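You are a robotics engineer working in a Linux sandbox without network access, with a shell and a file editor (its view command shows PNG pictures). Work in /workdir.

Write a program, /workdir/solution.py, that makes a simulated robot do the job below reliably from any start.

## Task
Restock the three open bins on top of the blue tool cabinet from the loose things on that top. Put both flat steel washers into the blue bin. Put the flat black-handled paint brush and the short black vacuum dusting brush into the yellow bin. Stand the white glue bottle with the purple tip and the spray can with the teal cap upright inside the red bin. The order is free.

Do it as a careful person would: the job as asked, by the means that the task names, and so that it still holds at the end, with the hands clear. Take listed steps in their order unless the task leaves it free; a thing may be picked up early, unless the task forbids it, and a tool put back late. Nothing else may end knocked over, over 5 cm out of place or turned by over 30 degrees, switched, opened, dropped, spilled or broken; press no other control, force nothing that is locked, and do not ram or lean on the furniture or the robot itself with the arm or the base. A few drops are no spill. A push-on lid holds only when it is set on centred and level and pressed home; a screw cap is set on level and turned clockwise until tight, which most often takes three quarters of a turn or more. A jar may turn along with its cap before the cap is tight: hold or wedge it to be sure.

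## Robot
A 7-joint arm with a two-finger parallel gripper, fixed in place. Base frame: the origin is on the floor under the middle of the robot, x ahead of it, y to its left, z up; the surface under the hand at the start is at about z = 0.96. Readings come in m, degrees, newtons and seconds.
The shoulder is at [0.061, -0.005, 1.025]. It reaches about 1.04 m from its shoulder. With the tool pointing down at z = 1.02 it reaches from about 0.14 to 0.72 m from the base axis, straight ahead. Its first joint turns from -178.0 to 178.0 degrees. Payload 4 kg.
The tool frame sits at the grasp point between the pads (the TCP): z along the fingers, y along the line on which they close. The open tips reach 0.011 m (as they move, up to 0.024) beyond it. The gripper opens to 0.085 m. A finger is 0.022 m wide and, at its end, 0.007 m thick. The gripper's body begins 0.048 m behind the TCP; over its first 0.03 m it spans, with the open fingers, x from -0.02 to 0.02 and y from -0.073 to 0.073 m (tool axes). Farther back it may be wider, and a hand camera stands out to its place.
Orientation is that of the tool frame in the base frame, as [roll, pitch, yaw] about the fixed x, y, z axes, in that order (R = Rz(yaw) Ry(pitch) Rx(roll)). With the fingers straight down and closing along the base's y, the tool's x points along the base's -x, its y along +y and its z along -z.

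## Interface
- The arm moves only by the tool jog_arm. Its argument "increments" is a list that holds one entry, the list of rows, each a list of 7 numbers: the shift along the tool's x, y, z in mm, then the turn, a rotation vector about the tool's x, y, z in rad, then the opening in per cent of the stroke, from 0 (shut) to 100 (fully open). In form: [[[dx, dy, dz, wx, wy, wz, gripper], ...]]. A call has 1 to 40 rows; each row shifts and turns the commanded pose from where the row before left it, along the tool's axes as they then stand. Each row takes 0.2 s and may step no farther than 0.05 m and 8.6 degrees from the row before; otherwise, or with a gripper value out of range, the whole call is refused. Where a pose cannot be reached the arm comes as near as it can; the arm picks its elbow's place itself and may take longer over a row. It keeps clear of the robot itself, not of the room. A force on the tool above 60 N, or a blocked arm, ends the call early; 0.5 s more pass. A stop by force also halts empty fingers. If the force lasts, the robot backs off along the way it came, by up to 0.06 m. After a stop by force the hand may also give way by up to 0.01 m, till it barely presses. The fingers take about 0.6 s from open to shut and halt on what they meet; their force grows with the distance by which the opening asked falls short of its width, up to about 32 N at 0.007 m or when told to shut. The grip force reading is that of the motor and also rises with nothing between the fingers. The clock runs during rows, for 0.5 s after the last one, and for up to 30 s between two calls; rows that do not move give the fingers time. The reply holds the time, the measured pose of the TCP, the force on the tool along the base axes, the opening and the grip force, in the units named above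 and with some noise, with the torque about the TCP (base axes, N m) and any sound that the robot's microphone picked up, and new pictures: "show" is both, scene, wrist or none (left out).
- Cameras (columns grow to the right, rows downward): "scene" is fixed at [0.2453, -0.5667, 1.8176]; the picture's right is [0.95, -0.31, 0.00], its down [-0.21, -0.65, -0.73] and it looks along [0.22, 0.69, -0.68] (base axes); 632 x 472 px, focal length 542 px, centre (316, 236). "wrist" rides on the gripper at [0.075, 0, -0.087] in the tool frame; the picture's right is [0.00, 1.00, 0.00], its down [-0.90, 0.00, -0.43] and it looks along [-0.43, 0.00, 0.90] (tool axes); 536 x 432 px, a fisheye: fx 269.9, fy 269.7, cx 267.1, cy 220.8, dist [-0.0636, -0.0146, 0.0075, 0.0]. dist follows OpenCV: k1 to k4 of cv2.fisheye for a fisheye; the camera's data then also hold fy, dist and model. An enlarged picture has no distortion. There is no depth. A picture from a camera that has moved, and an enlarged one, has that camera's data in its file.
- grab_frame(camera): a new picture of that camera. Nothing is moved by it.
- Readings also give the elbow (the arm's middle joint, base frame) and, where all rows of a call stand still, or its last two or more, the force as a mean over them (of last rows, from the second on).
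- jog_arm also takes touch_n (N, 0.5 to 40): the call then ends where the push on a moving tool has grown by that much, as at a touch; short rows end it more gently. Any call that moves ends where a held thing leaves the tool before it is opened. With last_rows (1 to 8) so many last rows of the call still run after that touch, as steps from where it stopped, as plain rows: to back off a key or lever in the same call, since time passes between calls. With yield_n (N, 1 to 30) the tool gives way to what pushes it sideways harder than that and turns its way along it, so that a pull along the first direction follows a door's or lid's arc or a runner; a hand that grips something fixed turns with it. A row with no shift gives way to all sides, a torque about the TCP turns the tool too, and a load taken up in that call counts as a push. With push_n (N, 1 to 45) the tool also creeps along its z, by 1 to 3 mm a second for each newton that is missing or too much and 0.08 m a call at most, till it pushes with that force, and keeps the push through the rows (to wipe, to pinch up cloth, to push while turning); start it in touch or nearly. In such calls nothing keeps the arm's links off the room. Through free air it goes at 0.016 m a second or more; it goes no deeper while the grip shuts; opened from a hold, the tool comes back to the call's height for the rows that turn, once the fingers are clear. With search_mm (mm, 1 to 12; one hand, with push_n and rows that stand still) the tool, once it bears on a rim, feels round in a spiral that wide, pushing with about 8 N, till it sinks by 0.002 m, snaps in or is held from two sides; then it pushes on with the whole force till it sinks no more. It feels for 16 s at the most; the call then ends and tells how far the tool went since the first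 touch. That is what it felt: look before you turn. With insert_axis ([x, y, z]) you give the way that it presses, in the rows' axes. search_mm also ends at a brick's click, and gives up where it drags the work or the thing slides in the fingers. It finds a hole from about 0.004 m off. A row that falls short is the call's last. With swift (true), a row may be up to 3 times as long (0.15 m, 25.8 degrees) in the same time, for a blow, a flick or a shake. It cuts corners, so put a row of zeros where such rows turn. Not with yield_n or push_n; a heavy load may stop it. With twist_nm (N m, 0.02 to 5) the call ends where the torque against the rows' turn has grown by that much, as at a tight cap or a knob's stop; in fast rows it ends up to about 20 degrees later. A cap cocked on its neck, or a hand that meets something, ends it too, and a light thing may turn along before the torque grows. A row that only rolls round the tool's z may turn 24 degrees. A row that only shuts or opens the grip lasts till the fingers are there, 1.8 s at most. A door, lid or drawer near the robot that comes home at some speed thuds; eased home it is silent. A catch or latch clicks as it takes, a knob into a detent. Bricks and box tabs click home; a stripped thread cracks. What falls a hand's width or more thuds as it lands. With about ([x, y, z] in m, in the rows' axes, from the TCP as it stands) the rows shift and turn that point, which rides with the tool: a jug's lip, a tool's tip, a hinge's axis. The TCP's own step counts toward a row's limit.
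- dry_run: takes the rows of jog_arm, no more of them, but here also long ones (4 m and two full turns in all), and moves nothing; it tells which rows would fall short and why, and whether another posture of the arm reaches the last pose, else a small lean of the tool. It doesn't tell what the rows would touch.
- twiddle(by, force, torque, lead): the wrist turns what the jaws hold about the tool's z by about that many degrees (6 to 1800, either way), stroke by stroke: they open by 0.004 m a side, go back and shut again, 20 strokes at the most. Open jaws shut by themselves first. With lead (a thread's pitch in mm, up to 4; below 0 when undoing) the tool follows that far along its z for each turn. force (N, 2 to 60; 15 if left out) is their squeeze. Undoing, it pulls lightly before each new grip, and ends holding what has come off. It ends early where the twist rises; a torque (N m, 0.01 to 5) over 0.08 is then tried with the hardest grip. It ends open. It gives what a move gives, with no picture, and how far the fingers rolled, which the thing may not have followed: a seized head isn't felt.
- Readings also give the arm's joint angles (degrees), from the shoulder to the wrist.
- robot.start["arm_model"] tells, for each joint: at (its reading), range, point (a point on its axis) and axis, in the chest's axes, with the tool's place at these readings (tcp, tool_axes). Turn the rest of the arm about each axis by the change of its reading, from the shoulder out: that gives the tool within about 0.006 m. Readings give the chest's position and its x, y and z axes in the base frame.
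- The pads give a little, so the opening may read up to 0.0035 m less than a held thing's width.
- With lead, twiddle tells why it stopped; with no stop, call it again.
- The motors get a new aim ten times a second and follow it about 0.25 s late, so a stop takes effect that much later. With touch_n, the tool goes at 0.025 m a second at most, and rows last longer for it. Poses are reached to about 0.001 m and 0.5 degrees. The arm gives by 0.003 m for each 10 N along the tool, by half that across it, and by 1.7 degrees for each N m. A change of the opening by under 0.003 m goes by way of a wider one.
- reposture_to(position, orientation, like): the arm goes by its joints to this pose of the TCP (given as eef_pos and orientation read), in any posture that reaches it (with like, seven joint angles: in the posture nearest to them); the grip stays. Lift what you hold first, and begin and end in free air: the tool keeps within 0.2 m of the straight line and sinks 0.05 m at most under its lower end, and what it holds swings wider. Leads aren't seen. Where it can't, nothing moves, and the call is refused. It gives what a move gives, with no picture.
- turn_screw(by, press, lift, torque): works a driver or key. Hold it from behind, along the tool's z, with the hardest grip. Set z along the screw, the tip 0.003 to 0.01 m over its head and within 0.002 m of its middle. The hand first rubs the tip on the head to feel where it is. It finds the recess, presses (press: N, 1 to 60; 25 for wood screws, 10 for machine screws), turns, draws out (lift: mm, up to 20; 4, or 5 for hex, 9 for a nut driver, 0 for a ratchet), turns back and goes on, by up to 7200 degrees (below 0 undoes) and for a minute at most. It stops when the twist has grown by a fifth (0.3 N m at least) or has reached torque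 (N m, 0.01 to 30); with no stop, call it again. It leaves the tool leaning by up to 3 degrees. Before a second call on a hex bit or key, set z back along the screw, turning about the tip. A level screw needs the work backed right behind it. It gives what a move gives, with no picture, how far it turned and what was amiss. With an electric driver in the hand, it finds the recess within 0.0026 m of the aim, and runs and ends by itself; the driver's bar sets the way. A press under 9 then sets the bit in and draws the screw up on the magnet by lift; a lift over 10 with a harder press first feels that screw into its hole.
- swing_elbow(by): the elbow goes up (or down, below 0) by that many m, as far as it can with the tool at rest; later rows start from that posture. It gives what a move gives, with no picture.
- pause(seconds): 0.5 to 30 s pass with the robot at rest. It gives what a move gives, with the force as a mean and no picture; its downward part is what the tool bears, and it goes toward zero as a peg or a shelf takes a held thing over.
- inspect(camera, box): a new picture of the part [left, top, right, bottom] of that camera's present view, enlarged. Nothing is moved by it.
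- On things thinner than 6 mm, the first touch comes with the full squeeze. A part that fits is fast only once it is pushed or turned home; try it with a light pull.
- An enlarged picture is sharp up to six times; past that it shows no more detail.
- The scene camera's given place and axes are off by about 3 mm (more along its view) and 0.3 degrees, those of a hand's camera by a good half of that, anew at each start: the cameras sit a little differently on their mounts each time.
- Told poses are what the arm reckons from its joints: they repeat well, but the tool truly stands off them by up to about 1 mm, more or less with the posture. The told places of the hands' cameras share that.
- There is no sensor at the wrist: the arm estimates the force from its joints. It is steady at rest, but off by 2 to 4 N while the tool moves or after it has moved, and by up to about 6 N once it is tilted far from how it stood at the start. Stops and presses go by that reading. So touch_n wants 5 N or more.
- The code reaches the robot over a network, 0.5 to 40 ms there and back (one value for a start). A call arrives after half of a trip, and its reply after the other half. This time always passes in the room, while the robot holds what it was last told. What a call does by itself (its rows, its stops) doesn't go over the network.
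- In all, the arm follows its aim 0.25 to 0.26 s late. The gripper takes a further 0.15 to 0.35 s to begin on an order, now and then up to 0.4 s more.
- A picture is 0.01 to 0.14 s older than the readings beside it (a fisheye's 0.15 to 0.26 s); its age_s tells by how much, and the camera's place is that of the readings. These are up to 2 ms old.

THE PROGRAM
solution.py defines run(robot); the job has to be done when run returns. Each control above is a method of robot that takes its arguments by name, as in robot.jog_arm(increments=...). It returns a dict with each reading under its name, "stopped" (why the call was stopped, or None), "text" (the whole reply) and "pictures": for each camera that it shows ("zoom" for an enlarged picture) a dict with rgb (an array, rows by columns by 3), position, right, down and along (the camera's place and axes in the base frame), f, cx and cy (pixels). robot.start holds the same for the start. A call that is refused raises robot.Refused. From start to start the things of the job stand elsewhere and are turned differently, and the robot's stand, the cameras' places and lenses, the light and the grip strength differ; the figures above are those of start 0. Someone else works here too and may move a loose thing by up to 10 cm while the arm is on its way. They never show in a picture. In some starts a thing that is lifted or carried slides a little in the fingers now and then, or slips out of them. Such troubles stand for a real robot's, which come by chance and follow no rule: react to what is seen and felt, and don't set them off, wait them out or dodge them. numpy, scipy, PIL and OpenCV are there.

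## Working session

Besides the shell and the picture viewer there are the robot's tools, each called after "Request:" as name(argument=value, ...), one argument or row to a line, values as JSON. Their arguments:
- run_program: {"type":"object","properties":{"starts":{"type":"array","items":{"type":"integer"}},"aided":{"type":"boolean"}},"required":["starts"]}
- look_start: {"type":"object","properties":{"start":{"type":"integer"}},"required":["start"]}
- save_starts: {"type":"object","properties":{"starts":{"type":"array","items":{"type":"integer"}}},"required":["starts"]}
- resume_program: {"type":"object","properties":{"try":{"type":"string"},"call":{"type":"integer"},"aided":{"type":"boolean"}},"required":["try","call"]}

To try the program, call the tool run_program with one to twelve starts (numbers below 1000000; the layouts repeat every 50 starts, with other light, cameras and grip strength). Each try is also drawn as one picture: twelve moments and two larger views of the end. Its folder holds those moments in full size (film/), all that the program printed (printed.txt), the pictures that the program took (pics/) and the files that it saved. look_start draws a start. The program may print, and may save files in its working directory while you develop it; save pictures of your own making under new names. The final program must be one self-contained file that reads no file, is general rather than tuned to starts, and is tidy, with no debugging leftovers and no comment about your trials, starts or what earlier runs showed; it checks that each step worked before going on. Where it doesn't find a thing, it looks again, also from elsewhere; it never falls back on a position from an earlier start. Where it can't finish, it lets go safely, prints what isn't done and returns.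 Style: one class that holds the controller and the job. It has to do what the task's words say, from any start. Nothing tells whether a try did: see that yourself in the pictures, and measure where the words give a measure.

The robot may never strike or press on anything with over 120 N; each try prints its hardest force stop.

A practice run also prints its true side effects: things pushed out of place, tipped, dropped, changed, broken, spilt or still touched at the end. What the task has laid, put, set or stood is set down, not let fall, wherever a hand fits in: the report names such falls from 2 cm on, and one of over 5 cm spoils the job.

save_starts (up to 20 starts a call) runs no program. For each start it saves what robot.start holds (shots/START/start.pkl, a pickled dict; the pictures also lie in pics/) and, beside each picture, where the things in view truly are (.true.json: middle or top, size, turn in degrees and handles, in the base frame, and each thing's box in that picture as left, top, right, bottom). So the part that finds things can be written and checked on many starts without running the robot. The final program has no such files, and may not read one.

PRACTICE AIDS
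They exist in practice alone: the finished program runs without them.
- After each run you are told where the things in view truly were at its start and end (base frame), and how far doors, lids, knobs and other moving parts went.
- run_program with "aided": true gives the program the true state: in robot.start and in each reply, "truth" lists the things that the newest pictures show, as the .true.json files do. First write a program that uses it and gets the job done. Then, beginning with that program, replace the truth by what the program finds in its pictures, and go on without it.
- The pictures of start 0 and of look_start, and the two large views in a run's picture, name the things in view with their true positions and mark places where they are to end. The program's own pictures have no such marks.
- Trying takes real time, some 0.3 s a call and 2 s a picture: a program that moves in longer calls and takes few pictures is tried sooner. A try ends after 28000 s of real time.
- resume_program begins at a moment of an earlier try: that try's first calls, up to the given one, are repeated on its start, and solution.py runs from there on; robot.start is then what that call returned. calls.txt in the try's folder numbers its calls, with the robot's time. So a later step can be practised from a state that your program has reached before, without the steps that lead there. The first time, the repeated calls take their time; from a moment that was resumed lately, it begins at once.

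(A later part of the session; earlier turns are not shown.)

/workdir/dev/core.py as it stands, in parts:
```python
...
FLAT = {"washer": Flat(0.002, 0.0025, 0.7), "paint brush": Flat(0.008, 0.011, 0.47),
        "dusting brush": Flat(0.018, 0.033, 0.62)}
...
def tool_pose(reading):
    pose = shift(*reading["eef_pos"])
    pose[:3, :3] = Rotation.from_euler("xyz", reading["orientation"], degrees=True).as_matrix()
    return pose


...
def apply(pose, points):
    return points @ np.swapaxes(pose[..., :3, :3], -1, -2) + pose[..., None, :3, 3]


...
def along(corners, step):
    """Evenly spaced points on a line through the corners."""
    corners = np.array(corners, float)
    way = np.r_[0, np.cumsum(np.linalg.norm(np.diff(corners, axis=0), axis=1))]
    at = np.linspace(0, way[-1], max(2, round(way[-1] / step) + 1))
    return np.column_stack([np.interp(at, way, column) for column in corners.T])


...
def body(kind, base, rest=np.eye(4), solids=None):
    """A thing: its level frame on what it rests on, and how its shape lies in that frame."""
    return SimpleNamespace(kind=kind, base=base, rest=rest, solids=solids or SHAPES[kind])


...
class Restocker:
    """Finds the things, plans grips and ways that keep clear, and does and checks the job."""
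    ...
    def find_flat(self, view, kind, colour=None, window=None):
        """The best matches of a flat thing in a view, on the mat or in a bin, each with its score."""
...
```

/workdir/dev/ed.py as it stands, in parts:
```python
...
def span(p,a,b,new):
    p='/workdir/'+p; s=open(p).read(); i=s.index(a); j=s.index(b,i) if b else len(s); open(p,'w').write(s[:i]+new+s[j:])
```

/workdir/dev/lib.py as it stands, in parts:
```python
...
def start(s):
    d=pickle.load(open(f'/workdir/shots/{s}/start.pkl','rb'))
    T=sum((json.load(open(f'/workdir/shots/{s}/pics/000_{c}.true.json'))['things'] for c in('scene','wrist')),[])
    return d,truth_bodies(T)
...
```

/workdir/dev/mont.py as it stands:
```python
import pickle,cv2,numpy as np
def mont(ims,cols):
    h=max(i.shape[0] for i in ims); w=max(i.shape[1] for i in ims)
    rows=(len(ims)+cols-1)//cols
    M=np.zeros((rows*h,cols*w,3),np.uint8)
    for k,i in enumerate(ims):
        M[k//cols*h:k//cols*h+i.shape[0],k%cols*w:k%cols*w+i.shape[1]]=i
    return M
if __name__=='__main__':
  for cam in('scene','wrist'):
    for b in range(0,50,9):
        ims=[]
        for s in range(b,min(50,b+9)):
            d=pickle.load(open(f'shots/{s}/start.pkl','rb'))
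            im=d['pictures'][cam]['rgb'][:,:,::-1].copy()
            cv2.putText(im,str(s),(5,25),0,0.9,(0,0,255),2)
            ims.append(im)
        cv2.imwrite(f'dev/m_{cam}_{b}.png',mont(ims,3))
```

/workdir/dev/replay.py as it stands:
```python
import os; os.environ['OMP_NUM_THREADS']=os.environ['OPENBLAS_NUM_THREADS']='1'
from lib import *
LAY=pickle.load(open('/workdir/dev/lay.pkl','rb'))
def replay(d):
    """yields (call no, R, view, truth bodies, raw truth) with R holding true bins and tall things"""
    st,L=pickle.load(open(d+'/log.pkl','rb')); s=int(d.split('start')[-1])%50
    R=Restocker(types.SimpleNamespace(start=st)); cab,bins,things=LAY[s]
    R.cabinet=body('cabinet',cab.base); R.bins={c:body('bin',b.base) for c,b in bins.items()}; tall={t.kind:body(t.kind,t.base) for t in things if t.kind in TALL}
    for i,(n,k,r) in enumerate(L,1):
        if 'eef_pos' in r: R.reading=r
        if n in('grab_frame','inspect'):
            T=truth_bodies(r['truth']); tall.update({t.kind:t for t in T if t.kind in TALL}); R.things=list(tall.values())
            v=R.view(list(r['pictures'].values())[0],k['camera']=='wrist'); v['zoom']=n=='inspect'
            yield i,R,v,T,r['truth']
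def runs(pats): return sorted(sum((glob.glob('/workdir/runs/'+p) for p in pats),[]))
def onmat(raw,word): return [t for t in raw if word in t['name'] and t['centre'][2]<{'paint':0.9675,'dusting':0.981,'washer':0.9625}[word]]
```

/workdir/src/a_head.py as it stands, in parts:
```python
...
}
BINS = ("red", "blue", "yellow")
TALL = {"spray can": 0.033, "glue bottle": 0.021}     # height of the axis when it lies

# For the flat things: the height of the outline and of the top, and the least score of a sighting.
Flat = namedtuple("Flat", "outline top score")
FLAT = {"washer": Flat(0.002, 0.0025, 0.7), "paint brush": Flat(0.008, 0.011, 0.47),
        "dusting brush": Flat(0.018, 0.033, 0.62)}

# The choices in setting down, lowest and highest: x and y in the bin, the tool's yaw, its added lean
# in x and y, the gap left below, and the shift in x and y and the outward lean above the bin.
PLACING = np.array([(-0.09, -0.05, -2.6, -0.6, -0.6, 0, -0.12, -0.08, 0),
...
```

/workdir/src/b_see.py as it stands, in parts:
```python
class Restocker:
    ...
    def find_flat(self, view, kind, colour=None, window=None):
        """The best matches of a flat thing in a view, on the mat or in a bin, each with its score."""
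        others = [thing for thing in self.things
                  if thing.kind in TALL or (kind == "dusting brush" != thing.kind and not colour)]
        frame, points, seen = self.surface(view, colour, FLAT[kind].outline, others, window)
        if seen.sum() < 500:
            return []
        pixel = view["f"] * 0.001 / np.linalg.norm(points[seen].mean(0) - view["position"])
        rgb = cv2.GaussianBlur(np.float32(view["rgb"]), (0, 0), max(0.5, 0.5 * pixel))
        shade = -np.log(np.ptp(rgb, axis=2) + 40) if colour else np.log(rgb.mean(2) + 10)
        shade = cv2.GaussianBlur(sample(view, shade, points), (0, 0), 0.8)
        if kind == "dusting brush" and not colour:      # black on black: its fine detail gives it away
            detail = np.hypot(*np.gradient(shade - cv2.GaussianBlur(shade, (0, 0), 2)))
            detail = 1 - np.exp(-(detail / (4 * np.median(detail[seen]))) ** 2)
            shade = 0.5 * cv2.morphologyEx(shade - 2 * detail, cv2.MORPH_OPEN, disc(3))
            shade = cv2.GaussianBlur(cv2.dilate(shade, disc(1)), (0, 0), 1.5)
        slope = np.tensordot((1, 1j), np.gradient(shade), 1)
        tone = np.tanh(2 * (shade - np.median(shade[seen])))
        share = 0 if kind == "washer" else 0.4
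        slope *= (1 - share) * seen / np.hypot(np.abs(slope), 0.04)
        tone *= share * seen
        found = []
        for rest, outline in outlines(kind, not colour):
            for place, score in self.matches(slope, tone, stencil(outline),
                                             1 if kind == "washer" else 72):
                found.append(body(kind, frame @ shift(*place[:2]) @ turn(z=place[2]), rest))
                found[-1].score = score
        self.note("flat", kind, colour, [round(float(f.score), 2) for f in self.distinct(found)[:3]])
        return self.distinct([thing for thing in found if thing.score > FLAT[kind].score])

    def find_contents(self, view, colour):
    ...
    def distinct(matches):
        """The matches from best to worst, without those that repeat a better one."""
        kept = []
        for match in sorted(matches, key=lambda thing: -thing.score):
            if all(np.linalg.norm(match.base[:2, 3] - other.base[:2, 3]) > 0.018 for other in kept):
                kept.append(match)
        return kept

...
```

```bash
cd /workdir/dev; cat > tbin.py <<'E'
from replay import *
V=pickle.load(open('binviews.pkl','rb'))
d0,_=start(0)
for k in FLAT: FLAT[k]=FLAT[k]._replace(score=0.0)
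def one(j):
    name,i,c,v,B,tall,ins=V[j]
    R=Restocker(types.SimpleNamespace(start=d0)); R.bins={k:body('bin',b) for k,b in B.items()}; R.things=[body(k,b) for k,b in tall]
    o=[]
    for kind in FLAT:
        F=R.find_flat(v,kind,c); used=set()
        for k,b in ins:
            if k!=kind: continue
            m=[n for n,f in enumerate(F) if np.linalg.norm((f.base-b)[:2,3])<{'w':0.008,'p':0.03,'d':0.04}[kind[0]]]
            o.append((kind,c,True,F[m[0]].score if m else 0,name,i)); used|=set(m)
        rest=[f.score for n,f in enumerate(F) if n not in used]
        if rest and (kind=='washer' or not used): o.append((kind,c,False,rest[0],name,i))
    return o
if __name__=='__main__':
    from multiprocessing import Pool
    O=sum(Pool(2).map(one,range(len(V))),[])
    for kind in FLAT:
        for tr in (True,False):
            L=sorted([o for o in O if o[0]==kind and o[2]==tr],key=lambda o:o[3] if tr else -o[3])
            print(kind,tr,len(L),'median %.2f'%L[len(L)//2][3],[f"{o[3]:.2f} {o[1][0]} {o[4][9:]}#{o[5]}" for o in L[:7]])
E
time python3 tbin.py
```

```text
washer True 64 median 0.97 ['0.49 b 112#255', '0.50 b 112#255', '0.51 b 112#146', '0.51 b 112#231', '0.51 b 112#170', '0.58 b 112#231', '0.61 b 110#182']
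washer False 136 median 0.19 ['0.53 y 113#97', '0.52 y 71#137', '0.52 y 113#121', '0.52 y 107#93', '0.52 y 108#186', '0.52 y 114#31', '0.51 y 106#103']
paint brush True 44 median 0.84 ['0.29 y 69#106', '0.62 y 112#174', '0.62 y 112#121', '0.68 y 69#159', '0.69 y 109#224', '0.71 y 100#125', '0.72 y 114#135']
paint brush False 121 median 0.25 ['0.54 y 71#92', '0.53 y 106#138', '0.53 y 107#69', '0.53 y 103#69', '0.53 y 114#31', '0.53 y 102#69', '0.53 y 112#31']
dusting brush True 24 median 0.82 ['0.76 y 100#125', '0.79 y 114#178', '0.79 y 111#123', '0.80 y 108#212', '0.80 y 108#249', '0.80 y 109#224', '0.80 y 114#135']
dusting brush False 141 median 0.37 ['0.61 y 107#93', '0.61 y 113#97', '0.60 y 101#95', '0.60 y 102#101', '0.60 y 106#306', '0.60 y 106#103', '0.60 y 103#93']
real	0m39.291s
user	1m9.048s
sys	0m3.654s
```

```bash
cd /workdir/dev; cat > sb.py <<'E'
from replay import *
from mont import mont
V=pickle.load(open('binviews.pkl','rb')); ims=[]
for a in sys.argv[1:]:
    s,n=a.split('#')
    for name,i,c,v,*_ in V:
        if name[9:]==s and i==int(n): ims.append(cv2.resize(v['rgb'][...,::-1],(430,430),interpolation=cv2.INTER_AREA))
cv2.imwrite('v.png',mont(ims,4))
E
python3 sb.py 69#106 69#159 112#174 112#255 110#182 113#97 109#224 107#93
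```

```text
(no output)
```

View /workdir/dev/v.png

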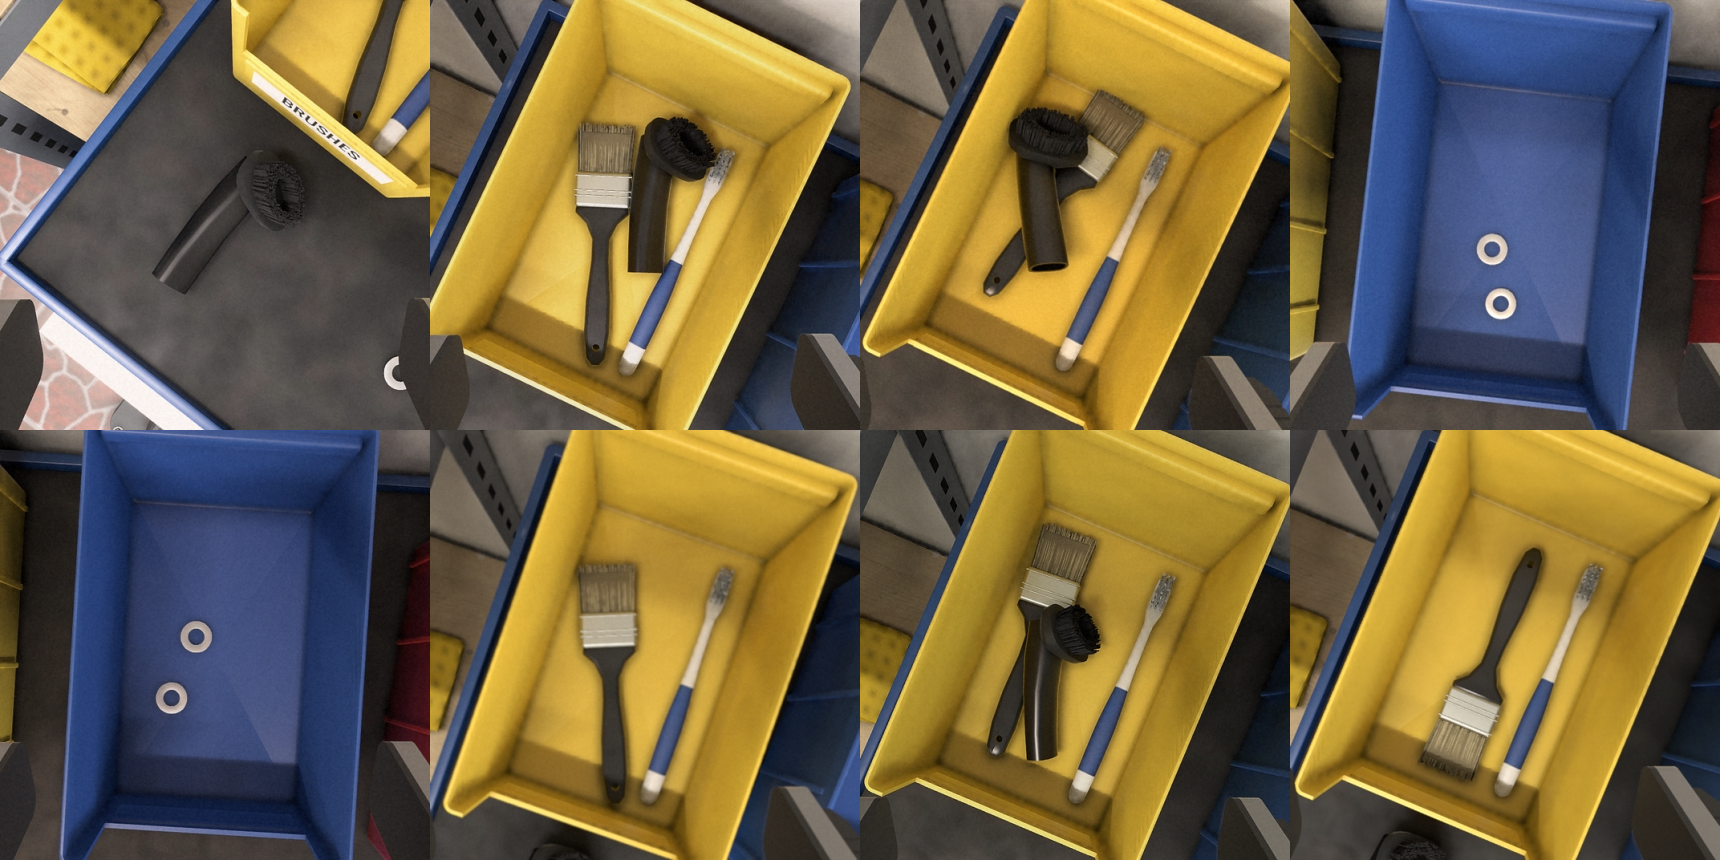

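```bash
cd /workdir; python3 - <<'E'
import sys; sys.path.insert(0,'dev'); from ed import *
sub('src/b_see.py','''        shade = -np.log(np.ptp(rgb, axis=2) + 40) if colour else np.log(rgb.mean(2) + 10)
''','''        shade = np.log(rgb.mean(2) + 10)
        if colour:
            shade = -np.log(np.maximum(rgb @ np.float32(TINTS[colour]), 0) + 40)
''')
sub('src/a_head.py','''BINS = ("red", "blue", "yellow")
''','''TINTS = {"red": (1, -0.5, -0.5), "blue": (-1, 0, 1), "yellow": (0.5, 0.5, -1)}
BINS = tuple(TINTS)
''')
E
cd dev; time python3 tbin.py
```

```text
washer True 64 median 0.99 ['0.97 b 110#182', '0.98 b 100#154', '0.98 b 112#255', '0.98 b 103#439', '0.98 b 100#338', '0.98 b 105#148', '0.98 b 110#182']
washer False 130 median 0.20 ['0.48 y 71#161', '0.46 y 109#224', '0.45 y 71#204', '0.41 y 106#125', '0.39 y 114#135', '0.38 y 112#174', '0.38 y 114#178']
paint brush True 44 median 0.83 ['0.29 y 69#106', '0.60 y 112#174', '0.61 y 112#121', '0.68 y 109#224', '0.69 y 69#159', '0.70 y 100#125', '0.71 y 114#135']
paint brush False 121 median 0.25 ['0.55 y 71#92', '0.54 y 107#69', '0.54 y 114#31', '0.54 y 106#138', '0.53 y 101#71', '0.53 y 108#31', '0.53 y 109#31']
dusting brush True 24 median 0.80 ['0.74 y 100#125', '0.77 y 114#178', '0.78 y 110#123', '0.79 y 108#212', '0.79 y 108#249', '0.79 y 114#135', '0.79 y 109#224']
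dusting brush False 141 median 0.37 ['0.61 y 113#97', '0.61 y 101#95', '0.60 y 107#93', '0.60 y 102#101', '0.59 y 108#186', '0.59 y 103#93', '0.59 y 105#93']
real	0m25.236s
user	0m44.572s
sys	0m3.234s
```

```bash
cd /workdir; python3 - <<'E'
import sys; sys.path.insert(0,'dev'); from ed import *
span('src/a_head.py','# For the flat things: the height','# The choices in setting','''# For the flat things: the height of the outline and of the top, and the least score of a sighting
# on the mat and in a bin.
Flat = namedtuple("Flat", "outline top on_mat in_bin")
FLAT = {"washer": Flat(0.002, 0.0025, 0.7, 0.7), "paint brush": Flat(0.008, 0.011, 0.47, 0.63),
        "dusting brush": Flat(0.018, 0.033, 0.62, 0.67)}

''')
sub('src/b_see.py','''        return self.distinct([thing for thing in found if thing.score > FLAT[kind].score])
''','''        least = FLAT[kind].in_bin if colour else FLAT[kind].on_mat
        return self.distinct([thing for thing in found if thing.score > least])
''')
sub('dev/tbin.py','_replace(score=0.0)','_replace(in_bin=0.0)')
E
cat runs/022_start112/printed.txt | head -20; python3 dev/ev.py '022_*' | cut -c1-700; grep -n "plan paint" -A32 runs/022_start112/notes.txt | cut -c1-230 | head -50
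```

```text
Looking again: the washer is not to be seen in the blue bin.
Looking again: the washer is not to be seen in the blue bin.
Looking again: a washer is not to be seen.
Looking again: a washer is not to be seen.
Looking again: a washer is not to be seen.
Looking again: a washer is not to be seen.
Looking again: a washer is not to be seen.
Not done: 2 washer for the blue bin.
== 022_start106 grip 44: 
== 022_start108 grip 23: #40 heard: pop; #40 can slid [-24, 1, 19] tilt 0>0 d70 w66; #217 can moved [5, 8, 3] tilt 0>6 d83 w40; #219 can moved [-18, -9, -3] tilt 6>0 d86 w43; #272 heard: thud; #272 washer fell [138, 250, -25] tilt 0>0 d333 w21; #324 heard: thud; #324 washer fell [297, -220, -26] tilt 0>0 d384 w21
== 022_start109 grip 33: #40 can slid [-26, -1, 18] tilt 0>1 d72 w65; #150 heard: thud; #150 paint fell [132, 106, -30] tilt 0>0 d230 w0; #218 paint slid [3, -3, -26] tilt 0>0 d48 w28
== 022_start110 grip 33: 
== 022_start111 grip 32: #115 paint slid [9, 1, -21] tilt 0>0 d34 w28
== 022_start112 grip 42: #82 paint moved [3, -57, 0] tilt 0>0 d45 w36; #90 paint slid [-7, 1, -49] tilt 19>37 d138 w18; #91 paint slid [-1, 0, -3] tilt 37>40 d97 w18; #92 paint fell [-19, 1, -53] tilt 40>0 d83 w25; #92 bin moved [1, -4, 0] tilt 0>0 d52 w25; #113 paint slid [6, -2, -21] tilt 0>0 d42 w29
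== 022_start113 grip 30: 
== 022_start114 grip 27: #144 washer moved [33, 53, 0] tilt 0>0 d28 w38
176:    [24] plan paint brush [0.265, 0.168, 0.0, -0.04, -0.036, 0.023, 0.024, 0.003, 0.268, 0.001, -0.018, 0.029, 0.083] 2.39
177-    [24] way [0.0, 0.0, 0.0, 0.0, 0.0, 0.0, 0.0, 0.0] 0.0
178-#78 jog_arm 21  t 127.8 [0.5435, 0.1924, 1.0437] [-179.7, -9.6, -98.5] F [-0.3, -0.8, 0.1] w 0.0364 0.0 q [34, 34, 15, 62, 0, 90, -119]  
179-#79 grab_frame {'camera': 'wrist'}
180-#80 grab_frame {'camera': 'scene'}
181-    [24] round spray can 0.124 0.097 0.333 0.005
182-    [24] round glue bottle 0.079 0.06 0.315 0.002
183-#81 inspect {'camera': 'wrist', 'box': [90, 0, 443, 338]}
184-    [24] flat paint brush None [0.66, 0.58]
185-    [24] again paint brush [0.537, 0.145, 0.96] 0.001
186-#82 jog_arm 14 {'touch_n': 8} t 131.6 [0.5426, 0.1823, 0.9898] [-179.7, -9.6, -98.5] F [-0.8, -1.0, 1.0] w 0.0364 0.1 q [34, 34, 15, 70, 0, 81, -119]  
187-#83 jog_arm 10 {'touch_n': 6} t 133.7 [0.5423, 0.1817, 0.9853] [-179.8, -9.6, -98.5] F [-1.0, 0.0, 1.3] w 0.0364 0.3 q [34, 35, 15, 71, 0, 80, -119] stopped in row 8: the force on the tool changed by as much as was asked; the 
188-#84 jog_arm 3  t 134.8 [0.5423, 0.1817, 0.9853] [-179.8, -9.6, -98.5] F [-0.5, -0.3, 2.7] w 0.0364 0.6 q [34, 35, 15, 71, 0, 80, -119]  
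189-#85 jog_arm 3  t 136.3 [0.5422, 0.1821, 0.9863] [-179.8, -9.5, -98.4] F [-1.1, 0.4, 5.4] w 0.0184 41.7 q [34, 35, 15, 71, 0, 80, -119]  
190-#86 jog_arm 8  t 138.5 [0.5423, 0.1814, 1.0152] [-179.8, -9.5, -98.5] F [-0.9, -0.9, -0.1] w 0.0184 42.0 q [34, 34, 16, 67, 0, 85, -119]  
191-    [24] placing [-0.035, 0.024, 0.046, -0.005, 0.279, 0.001, -0.018, 0.02, 0.085] 1.445
192-    [24] way [0.0, 0.0, 0.144, 0.2, 0.0, 0.0, 0.02, 0.2] 0.0
193-#87 jog_arm 33  t 146.2 [0.6516, 0.3371, 1.1402] [-161.9, -14.7, -0.8] F [-1.6, -0.8, -0.3] w 0.0184 41.3 q [22, 39, -8, 38, -4, 82, -26]  
194-#88 grab_frame {'camera': 'wrist'}
195-#89 grab_frame {'camera': 'scene'}
196-    [25] round spray can 0.125 0.084 0.326 0.004
197-    [25] round glue bottle 0.083 0.061 0.3 0.002
198-#90 jog_arm 27 {'touch_n': 8} t 152.3 [0.6697, 0.3169, 1.0205] [-163.9, -9.8, -0.6] F [-2.0, 0.6, -0.3] w 0.018 41.8 q [19, 44, -8, 49, -5, 72, -22]  
199-#91 jog_arm 23 {'touch_n': 6} t 157.5 [0.6682, 0.3172, 0.9929] [-163.8, -10.2, -0.1] F [-2.0, 0.1, 3.9] w 0.018 42.0 q [19, 44, -8, 54, -6, 66, -21]  
200-#92 jog_arm 3  t 159.6 [0.6683, 0.317, 0.9939] [-163.9, -10.2, -0.1] F [-1.1, 0.2, 1.6] w 0.0248 0.3 q [19, 44, -8, 54, -6, 67, -21]  
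201-#93 jog_arm 16  t 163.4 [0.6504, 0.3384, 1.1405] [-162.2, -14.3, -0.6] F [-1.2, 0.8, -0.5] w 0.0248 0.1 q [23, 40, -7, 37, -5, 83, -26]  
202-    [25] way [0.0, 0.0, 0.0, 0.0, 0.0, 0.0, 0.0, 0.0] 0.0
203-#94 jog_arm 7  t 165.3 [0.6334, 0.281, 1.2201] [179.7, -25.2, 25.8] F [-1.3, 0.1, -2.6] w 0.0853 0.0 q [23, 31, -7, 38, 5, 86, -2]  
204-#95 grab_frame {'camera': 'wrist'}
205-#96 grab_frame {'camera': 'scene'}
206-#97 inspect {'camera': 'wrist', 'box': [174, 85, 380, 291]}
207-    [25] refit yellow 0.193
208-    [25] ends yellow 0.001 0.12
```

```bash
cd /workdir/dev; cat > el.py <<'E'
from replay import *
for d in runs(sys.argv[1:]):
    st,L=pickle.load(open(d+'/log.pkl','rb')); s=int(d.split('start')[-1])%50
    R=Restocker(types.SimpleNamespace(start=st)); cab=body('cabinet',LAY[s][0].base); rows=[]
    for i,(n,k,r) in enumerate(L,1):
        if 'eef_pos' not in r: continue
        P=tool_pose(r); w=apply(P,np.array([(0,0,-R.links[2])]))[0]; e=np.array(r['elbow'])
        ax=(w-R.shoulder); ax/=np.linalg.norm(ax); side=np.cross([0,0,1],ax); side/=np.linalg.norm(side); up=np.cross(ax,side)
        sw=np.degrees(np.arctan2((e-R.shoulder)@side,(e-R.shoulder)@up))
        loc=apply(np.linalg.inv(cab.base),along([e,w],0.02)); 
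        rows.append((i,sw,np.hypot(np.maximum(-0.3-loc[:,0],0),np.maximum(0.365-loc[:,1],0)).min(),np.linalg.norm(r['force']),n=='swing_elbow'))
    A=np.array(rows); j=abs(A[:,1]).argmax()
    print(d.split('/')[-1],f"calls {len(L)} swivel {A[:,1].min():.0f}..{A[:,1].max():.0f} (#{A[j,0]:.0f}) shelf {A[:,2].min():.3f} F {A[:,3].max():.0f} (#{A[A[:,3].argmax(),0]:.0f}) swings {A[:,4].sum():.0f}")
E
python3 el.py '019_*' '020_*' '022_*'
```

```text
019_start50 calls 187 swivel -15..15 (#41) shelf 0.156 F 8 (#173) swings 0
019_start69 calls 254 swivel -30..18 (#250) shelf 0.130 F 6 (#240) swings 0
019_start71 calls 284 swivel -28..16 (#97) shelf 0.158 F 21 (#111) swings 1
020_start100 calls 339 swivel -14..14 (#331) shelf 0.152 F 20 (#196) swings 4
020_start101 calls 176 swivel -6..24 (#168) shelf 0.147 F 12 (#163) swings 0
020_start102 calls 181 swivel -35..46 (#151) shelf 0.144 F 6 (#167) swings 0
020_start103 calls 440 swivel -6..20 (#33) shelf 0.148 F 7 (#134) swings 0
020_start104 calls 239 swivel -15..6 (#170) shelf 0.162 F 8 (#143) swings 0
020_start105 calls 174 swivel -12..32 (#33) shelf 0.140 F 6 (#81) swings 0
020_start106 calls 615 swivel -31..9 (#527) shelf 0.144 F 6 (#371) swings 0
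020_start107 calls 172 swivel -17..5 (#164) shelf 0.135 F 6 (#159) swings 0
022_start106 calls 178 swivel -27..25 (#28) shelf 0.145 F 8 (#162) swings 1
022_start108 calls 446 swivel -13..43 (#52) shelf 0.133 F 35 (#217) swings 7
022_start109 calls 275 swivel -106..35 (#96) shelf 0.168 F 8 (#237) swings 0
022_start110 calls 183 swivel -62..45 (#144) shelf 0.142 F 7 (#156) swings 0
022_start111 calls 182 swivel -17..12 (#171) shelf 0.138 F 7 (#46) swings 0
022_start112 calls 594 swivel -37..17 (#502) shelf 0.190 F 7 (#133) swings 1
022_start113 calls 181 swivel -29..57 (#173) shelf 0.153 F 7 (#167) swings 0
022_start114 calls 272 swivel -15..35 (#236) shelf 0.145 F 6 (#41) swings 0
```

```bash
cd /workdir; grep -n "^#9[2-9] \|^#10[0-9] " runs/022_start109/notes.txt | grep jog | cut -c1-200; echo; for r in 019_start71 020_start100 022_start106 022_start112; do grep -B2 -A2 swing_elbow runs/$r/notes.txt | cut -c1-260 | head -12; echo; done
```

```text
217:#93 jog_arm 15  t 134.4 [0.3519, -0.206, 1.2205] [-179.9, -25.2, -35.1] F [1.4, -0.3, 2.9] w 0.0847 0.0 q [46, -25, 45, 91, 32, 86, -32]  
226:#96 jog_arm 11  t 139.4 [0.3298, -0.2229, 1.1217] [-180.0, -49.1, 1.5] F [0.7, -3.5, 4.2] w 0.0847 0.1 q [48, -65, 41, 121, 48, 63, -10]  
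233:#99 jog_arm 14 {'touch_n': 8} t 143.1 [0.375, -0.2214, 1.0825] [180.0, -49.0, 1.5] F [0.1, -0.4, 4.3] w 0.0847 0.1 q [53, -63, 51, 126, 56, 54, -15]  
234:#100 jog_arm 3  t 145.1 [0.3749, -0.2218, 1.0828] [-179.9, -49.1, 1.4] F [-0.1, -1.0, 4.0] w 0.0656 32.4 q [53, -63, 51, 126, 56, 54, -15]  
235:#101 jog_arm 7  t 147.0 [0.3751, -0.2218, 1.1126] [-179.9, -49.0, 1.4] F [-0.6, -2.2, 0.7] w 0.0656 33.0 q [54, -62, 47, 121, 53, 57, -13]  
238:#102 jog_arm 22  t 152.7 [0.6994, -0.187, 1.2324] [180.0, -48.7, 0.3] F [1.5, -2.0, 1.6] w 0.0656 32.2 q [112, -42, 86, 71, 54, 59, -12]  
242:#105 jog_arm 26 {'touch_n': 8} t 158.6 [0.6996, -0.1876, 1.1115] [180.0, -48.7, 0.2] F [-1.0, -0.1, 2.2] w 0.0656 32.6 q [108, -46, 94, 89, 63, 42, -24]  
243:#106 jog_arm 23 {'touch_n': 6} t 163.1 [0.6985, -0.1875, 1.0874] [180.0, -48.7, 0.2] F [1.0, -2.7, 3.0] w 0.0656 33.2 q [108, -46, 96, 93, 66, 38, -26] stopped in row 20: the force on the tool cha
244:#107 jog_arm 3  t 164.2 [0.6979, -0.1883, 1.0884] [180.0, -48.7, 0.2] F [1.1, -2.8, 2.3] w 0.0656 32.1 q [108, -46, 96, 92, 66, 38, -26]  
245:#108 jog_arm 8 {'touch_n': 6} t 165.7 [0.6981, -0.1874, 1.0871] [180.0, -48.9, 0.3] F [0.9, -2.5, 3.2] w 0.0656 32.7 q [108, -46, 96, 93, 66, 38, -26] stopped in row 5: the force on the tool chang
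246:#109 jog_arm 3  t 167.3 [0.6981, -0.1874, 1.0871] [180.0, -48.9, 0.3] F [0.8, -2.3, 4.5] w 0.0799 0.0 q [108, -46, 96, 93, 66, 38, -26]  

    [51] way [0.0, 0.0, 0.054, 0.0, 0.0, 0.0, 0.0, 0.0] 0.0
#112 jog_arm 19  t 199.4 [0.6007, 0.1316, 1.2064] [179.8, -22.7, 13.8] F [1.0, -1.1, -0.1] w 0.0849 0.0 q [8, 18, -10, 59, 4, 80, -2]  
#113 swing_elbow  {'by': 0.3} t 200.2 [0.6006, 0.1317, 1.2067] [179.8, -22.7, 13.7] F [1.0, -1.5, -0.7] w 0.0849 0.0 q [8, 18, -10, 59, 4, 80, -2]  
    [51] way [0.0, 0.0, 0.0, 0.0, 0.0, 0.0, 0.0, 0.0] 0.0
#114 jog_arm 3  t 201.4 [0.6053, 0.1288, 1.2198] [179.8, -25.4, 13.4] F [1.0, -1.9, -0.8] w 0.0849 0.2 q [7, 17, -9, 60, 4, 78, -2]  

    [64] way [0.0, 0.0, 0.0, 0.0, 0.0, 0.0, 0.0, 0.0] 0.0
#194 jog_arm 7  t 288.2 [0.3611, -0.0869, 1.0484] [179.9, -1.8, -0.1] F [-1.3, 2.6, 13.5] w 0.0384 0.0 q [-6, 0, 11, 106, 0, 72, 17]  
#195 swing_elbow  {'by': 0.3} t 289.0 [0.361, -0.0869, 1.0483] [179.9, -1.9, -0.1] F [-1.0, 2.1, 13.5] w 0.0384 0.1 q [-6, 0, 11, 106, 0, 72, 17]  
    [64] way [0.0, 0.0, 0.0, 0.0, 0.0, 0.0, 0.0, 0.0] 0.0
#196 jog_arm 3  t 290.2 [0.3596, -0.0867, 1.0479] [179.9, -1.5, 0.1] F [-1.2, 1.1, 19.6] w 0.0384 0.0 q [-6, 0, 11, 106, 0, 72, 17]  
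--
    [64] way [0.0, 0.0, 0.0, 0.0, 0.0, 0.0, 0.0, 0.0] 0.0
#200 jog_arm 7  t 292.4 [0.3328, -0.0769, 1.2152] [179.4, -23.2, -15.7] F [0.2, -1.1, 0.9] w 0.0853 0.0 q [-6, -20, 4, 95, 4, 82, -5]  
#201 swing_elbow  {'by': 0.3} t 293.2 [0.3329, -0.0768, 1.2149] [179.4, -23.1, -15.7] F [1.4, -0.8, 1.4] w 0.0853 0.0 q [-6, -20, 4, 95, 4, 82, -5]  
    [64] way [0.0, 0.0, 0.0, 0.0, 0.0, 0.0, 0.0, 0.0] 0.0
#202 jog_arm 3  t 294.4 [0.3297, -0.078, 1.2188] [179.9, -25.0, -16.3] F [0.9, 0.4, 1.4] w 0.0853 0.2 q [-6, -22, 5, 96, 4, 80, -5]  
--

    [40] way [0.0, 0.0, 0.116, 0.0, 0.0, 0.0, 0.0, 0.0] 0.0
#165 jog_arm 25  t 268.4 [0.6799, -0.031, 1.1288] [-177.1, -15.1, -37.5] F [0.7, -0.2, -0.3] w 0.0236 11.8 q [16, 36, 38, 47, -18, 87, -25]  
#166 swing_elbow  {'by': 0.3} t 269.6 [0.6799, -0.0311, 1.1291] [-177.1, -15.1, -37.5] F [1.8, -0.1, -0.5] w 0.0236 12.1 q [12, 35, 28, 46, -11, 87, -28]  
    [40] way [0.0, 0.0, 0.0, 0.0, 0.0, 0.0, 0.0, 0.0] 0.0
#167 jog_arm 3  t 271.0 [0.678, -0.0303, 1.1347] [-177.1, -15.5, -38.0] F [1.4, 1.1, 0.0] w 0.0236 11.6 q [12, 35, 28, 46, -11, 87, -29]  

    [59] way [0.0, 0.0, 0.0, 0.0, 0.0, 0.0, 0.0, 0.0] 0.0
#456 jog_arm 8  t 469.8 [0.4263, -0.1445, 1.2183] [-179.7, -25.6, -21.9] F [-2.2, -2.0, 0.3] w 0.0853 0.0 q [-50, -7, -23, 86, -5, 75, 5]  
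#457 swing_elbow  {'by': 0.3} t 470.7 [0.4266, -0.1446, 1.2183] [-179.7, -25.5, -21.9] F [-2.0, -2.1, -0.2] w 0.0853 0.0 q [-50, -7, -24, 86, -5, 75, 5]  
    [59] way [0.0, 0.0, 0.0, 0.0, 0.0, 0.0, 0.0, 0.0] 0.0
#458 jog_arm 3  t 471.9 [0.4326, -0.1467, 1.2195] [179.6, -25.3, -21.6] F [-2.4, -1.1, -0.5] w 0.0853 0.0 q [-50, -6, -24, 85, -3, 75, 4]  
```

```bash
cd /workdir; python3 - <<'E'
import pickle
for r,ns in (('019_start71',(111,112)),('022_start106',(164,165)),('022_start112',(456,)),('022_start108',(39,40))):
    st,L=pickle.load(open(f'runs/{r}/log.pkl','rb'))
    for n in ns: print(r,n,repr(L[n-1][2]['text'][:520]),'\n')
print(L[39][2].keys())
E
grep "^#11[01] " runs/019_start71/notes.txt | cut -c1-250;  grep "^#16[34] " runs/022_start106/notes.txt | cut -c1-250; grep "^#45[0-6] " runs/022_start112/notes.txt | cut -c1-250
```

```text
019_start71 111 "clock: 195.0\neef_pos: [0.543, 0.1349, 1.0759]\norientation: [-146.2, -6.6, -79.6]\nforce: [19.0, -0.4, 9.7]\nmean force: [18.92, -0.4, 9.75]\nwrist_torque: [0.33, -0.33, -0.09]\ngripper_width: 0.0\nfinger_force: 15.8\njoint angles: [23.1, 5.7, -0.1, 105.2, 20.3, 38.7, -113.3]\nelbow: [0.1009, 0.011, 1.4431]\njoints allow a turn about the tool's z of: [60.0, -330.0]\nchest position: [0.0005, 0.0, 1.0248]\nchest axes: [[1.0, 0.0, -0.0004], [0.0, 1.0, 0.0], [0.0004, 0.0, 1.0]]\nstops so far: 1" 

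019_start71 112 "clock: 199.4\neef_pos: [0.6007, 0.1316, 1.2064]\norientation: [179.8, -22.7, 13.8]\nforce: [1.0, -1.1, -0.1]\nmean force: [0.31, -1.12, -0.24]\nwrist_torque: [0.16, 0.29, 0.0]\ngripper_width: 0.0849\nfinger_force: 0.0\njoint angles: [7.8, 18.4, -9.5, 59.4, 4.2, 79.8, -2.4]\nelbow: [0.1911, 0.0121, 1.424]\njoints allow a turn about the tool's z of: [180.0, -190.0]\nchest position: [0.0001, 0.0, 1.0248]\nchest axes: [[1.0, 0.0, 0.0], [0.0, 1.0, 0.0], [0.0, 0.0, 1.0]]\nstops so far: 1" 

022_start106 164 "clock: 262.5\neef_pos: [0.4594, 0.0516, 1.0099]\norientation: [-179.5, 0.3, 44.0]\nforce: [2.4, 0.1, -1.6]\nmean force: [1.91, 0.33, -1.16]\nwrist_torque: [0.02, 0.26, -0.24]\ngripper_width: 0.0236\nfinger_force: 11.7\njoint angles: [22.5, 15.5, 20.1, 95.9, -5.8, 70.1, 43.0]\nelbow: [0.1681, 0.039, 1.4301]\njoints allow a turn about the tool's z of: [280.0, -140.0]\nchest position: [-0.0, -0.0, 1.0247]\nchest axes: [[1.0, 0.0, 0.0], [0.0, 1.0, 0.0], [0.0, 0.0, 1.0]]" 

022_start106 165 "clock: 268.4\neef_pos: [0.6799, -0.031, 1.1288]\norientation: [-177.1, -15.1, -37.5]\nforce: [0.7, -0.2, -0.3]\nmean force: [0.79, 0.13, 0.16]\nwrist_torque: [0.05, -0.11, -0.13]\ngripper_width: 0.0236\nfinger_force: 11.8\njoint angles: [15.6, 36.1, 37.7, 46.8, -17.7, 87.4, -25.3]\nelbow: [0.3041, 0.0611, 1.3619]\njoints allow a turn about the tool's z of: [160.0, -210.0]\nchest position: [-0.0, -0.0, 1.0247]\nchest axes: [[1.0, 0.0, 0.0], [0.0, 1.0, 0.0], [0.0, 0.0, 1.0]]" 

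022_start112 456 "clock: 469.8\neef_pos: [0.4263, -0.1445, 1.2183]\norientation: [-179.7, -25.6, -21.9]\nforce: [-2.2, -2.0, 0.3]\nmean force: [-2.76, -1.62, -0.15]\nwrist_torque: [0.56, -0.19, -0.06]\ngripper_width: 0.0853\nfinger_force: 0.0\njoint angles: [-50.4, -6.8, -23.4, 86.1, -5.2, 74.7, 4.9]\nelbow: [0.0219, 0.037, 1.442]\njoints allow a turn about the tool's z of: [230.0, -170.0]\nchest position: [-0.0001, -0.0001, 1.0248]\nchest axes: [[1.0, 0.0, 0.0], [0.0, 1.0, 0.0], [0.0, 0.0, 1.0]]" 

022_start108 39 "clock: 48.5\neef_pos: [0.5081, -0.2113, 1.0809]\norientation: [179.7, -48.9, 23.5]\nforce: [1.2, 1.7, 1.1]\nmean force: [0.92, 1.52, 1.3]\nwrist_torque: [-0.37, 0.11, 0.01]\ngripper_width: 0.0655\nfinger_force: 22.5\njoint angles: [-19.8, 16.7, 42.0, 104.7, -64.6, 72.4, 110.7]\nelbow: [0.1748, -0.049, 1.4269]\njoints allow a turn about the tool's z of: [290.0, -60.0]\nchest position: [-0.0, 0.0, 1.0248]\nchest axes: [[1.0, 0.0, 0.0], [0.0, 1.0, 0.0], [0.0, 0.0, 1.0]]" 

022_start108 40 "clock: 50.4\neef_pos: [0.5076, -0.2118, 1.1113]\norientation: [180.0, -48.9, 23.3]\nforce: [-0.8, 1.7, 0.2]\nmean force: [-0.44, 1.99, 0.03]\nwrist_torque: [-0.21, -0.05, -0.04]\ngripper_width: 0.0661\nfinger_force: 22.1\njoint angles: [-19.3, 14.6, 42.3, 100.9, -61.9, 74.5, 105.2]\nelbow: [0.162, -0.043, 1.4313]\njoints allow a turn about the tool's z of: [290.0, -70.0]\nchest position: [-0.0, 0.0, 1.0248]\nchest axes: [[1.0, 0.0, 0.0], [0.0, 1.0, 0.0], [0.0, 0.0, 1.0]]\nheard: pop" 

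dict_keys(['stopped', 'text', 'clock', 'eef_pos', 'orientation', 'force', 'mean force', 'wrist_torque', 'gripper_width', 'finger_force', 'joint angles', 'elbow', "joints allow a turn about the tool's z of", 'chest position', 'chest axes', 'heard', 'truth', 'pictures'])
#110 jog_arm 38  t 193.2 [0.5665, 0.1362, 1.0153] [-147.5, -6.9, -79.3] F [3.1, -0.3, 1.3] w 0.0 16.3 q [23, 13, 2, 108, 23, 30, -116] stopped in row 25: the arm was blocked (hand on something outside); the commanded pose is now the measured one 
#111 jog_arm 6  t 195.0 [0.543, 0.1349, 1.0759] [-146.2, -6.6, -79.6] F [19.0, -0.4, 9.7] w 0.0 15.8 q [23, 6, 0, 105, 20, 39, -113]  
#163 jog_arm 3  t 260.4 [0.4626, 0.0495, 0.9839] [-179.9, 0.1, 43.9] F [2.1, -1.3, 6.4] w 0.0236 12.1 q [22, 17, 20, 99, -6, 65, 44]  
#164 jog_arm 8  t 262.5 [0.4594, 0.0516, 1.0099] [-179.5, 0.3, 44.0] F [2.4, 0.1, -1.6] w 0.0236 11.7 q [22, 16, 20, 96, -6, 70, 43]  
#450 grab_frame {'camera': 'wrist'}
#451 inspect {'camera': 'wrist', 'box': [132, 63, 398, 328]}
#452 jog_arm 5  t 466.9 [0.6419, -0.1365, 1.2202] [-180.0, -25.7, -13.5] F [-1.4, -0.9, -0.1] w 0.0853 0.0 q [-29, 25, -32, 51, 18, 82, -9]  
#453 grab_frame {'camera': 'wrist'}
#454 inspect {'camera': 'wrist', 'box': [127, 62, 393, 328]}
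#455 grab_frame {'camera': 'scene'}
#456 jog_arm 8  t 469.8 [0.4263, -0.1445, 1.2183] [-179.7, -25.6, -21.9] F [-2.2, -2.0, 0.3] w 0.0853 0.0 q [-50, -7, -23, 86, -5, 75, 5]  
```

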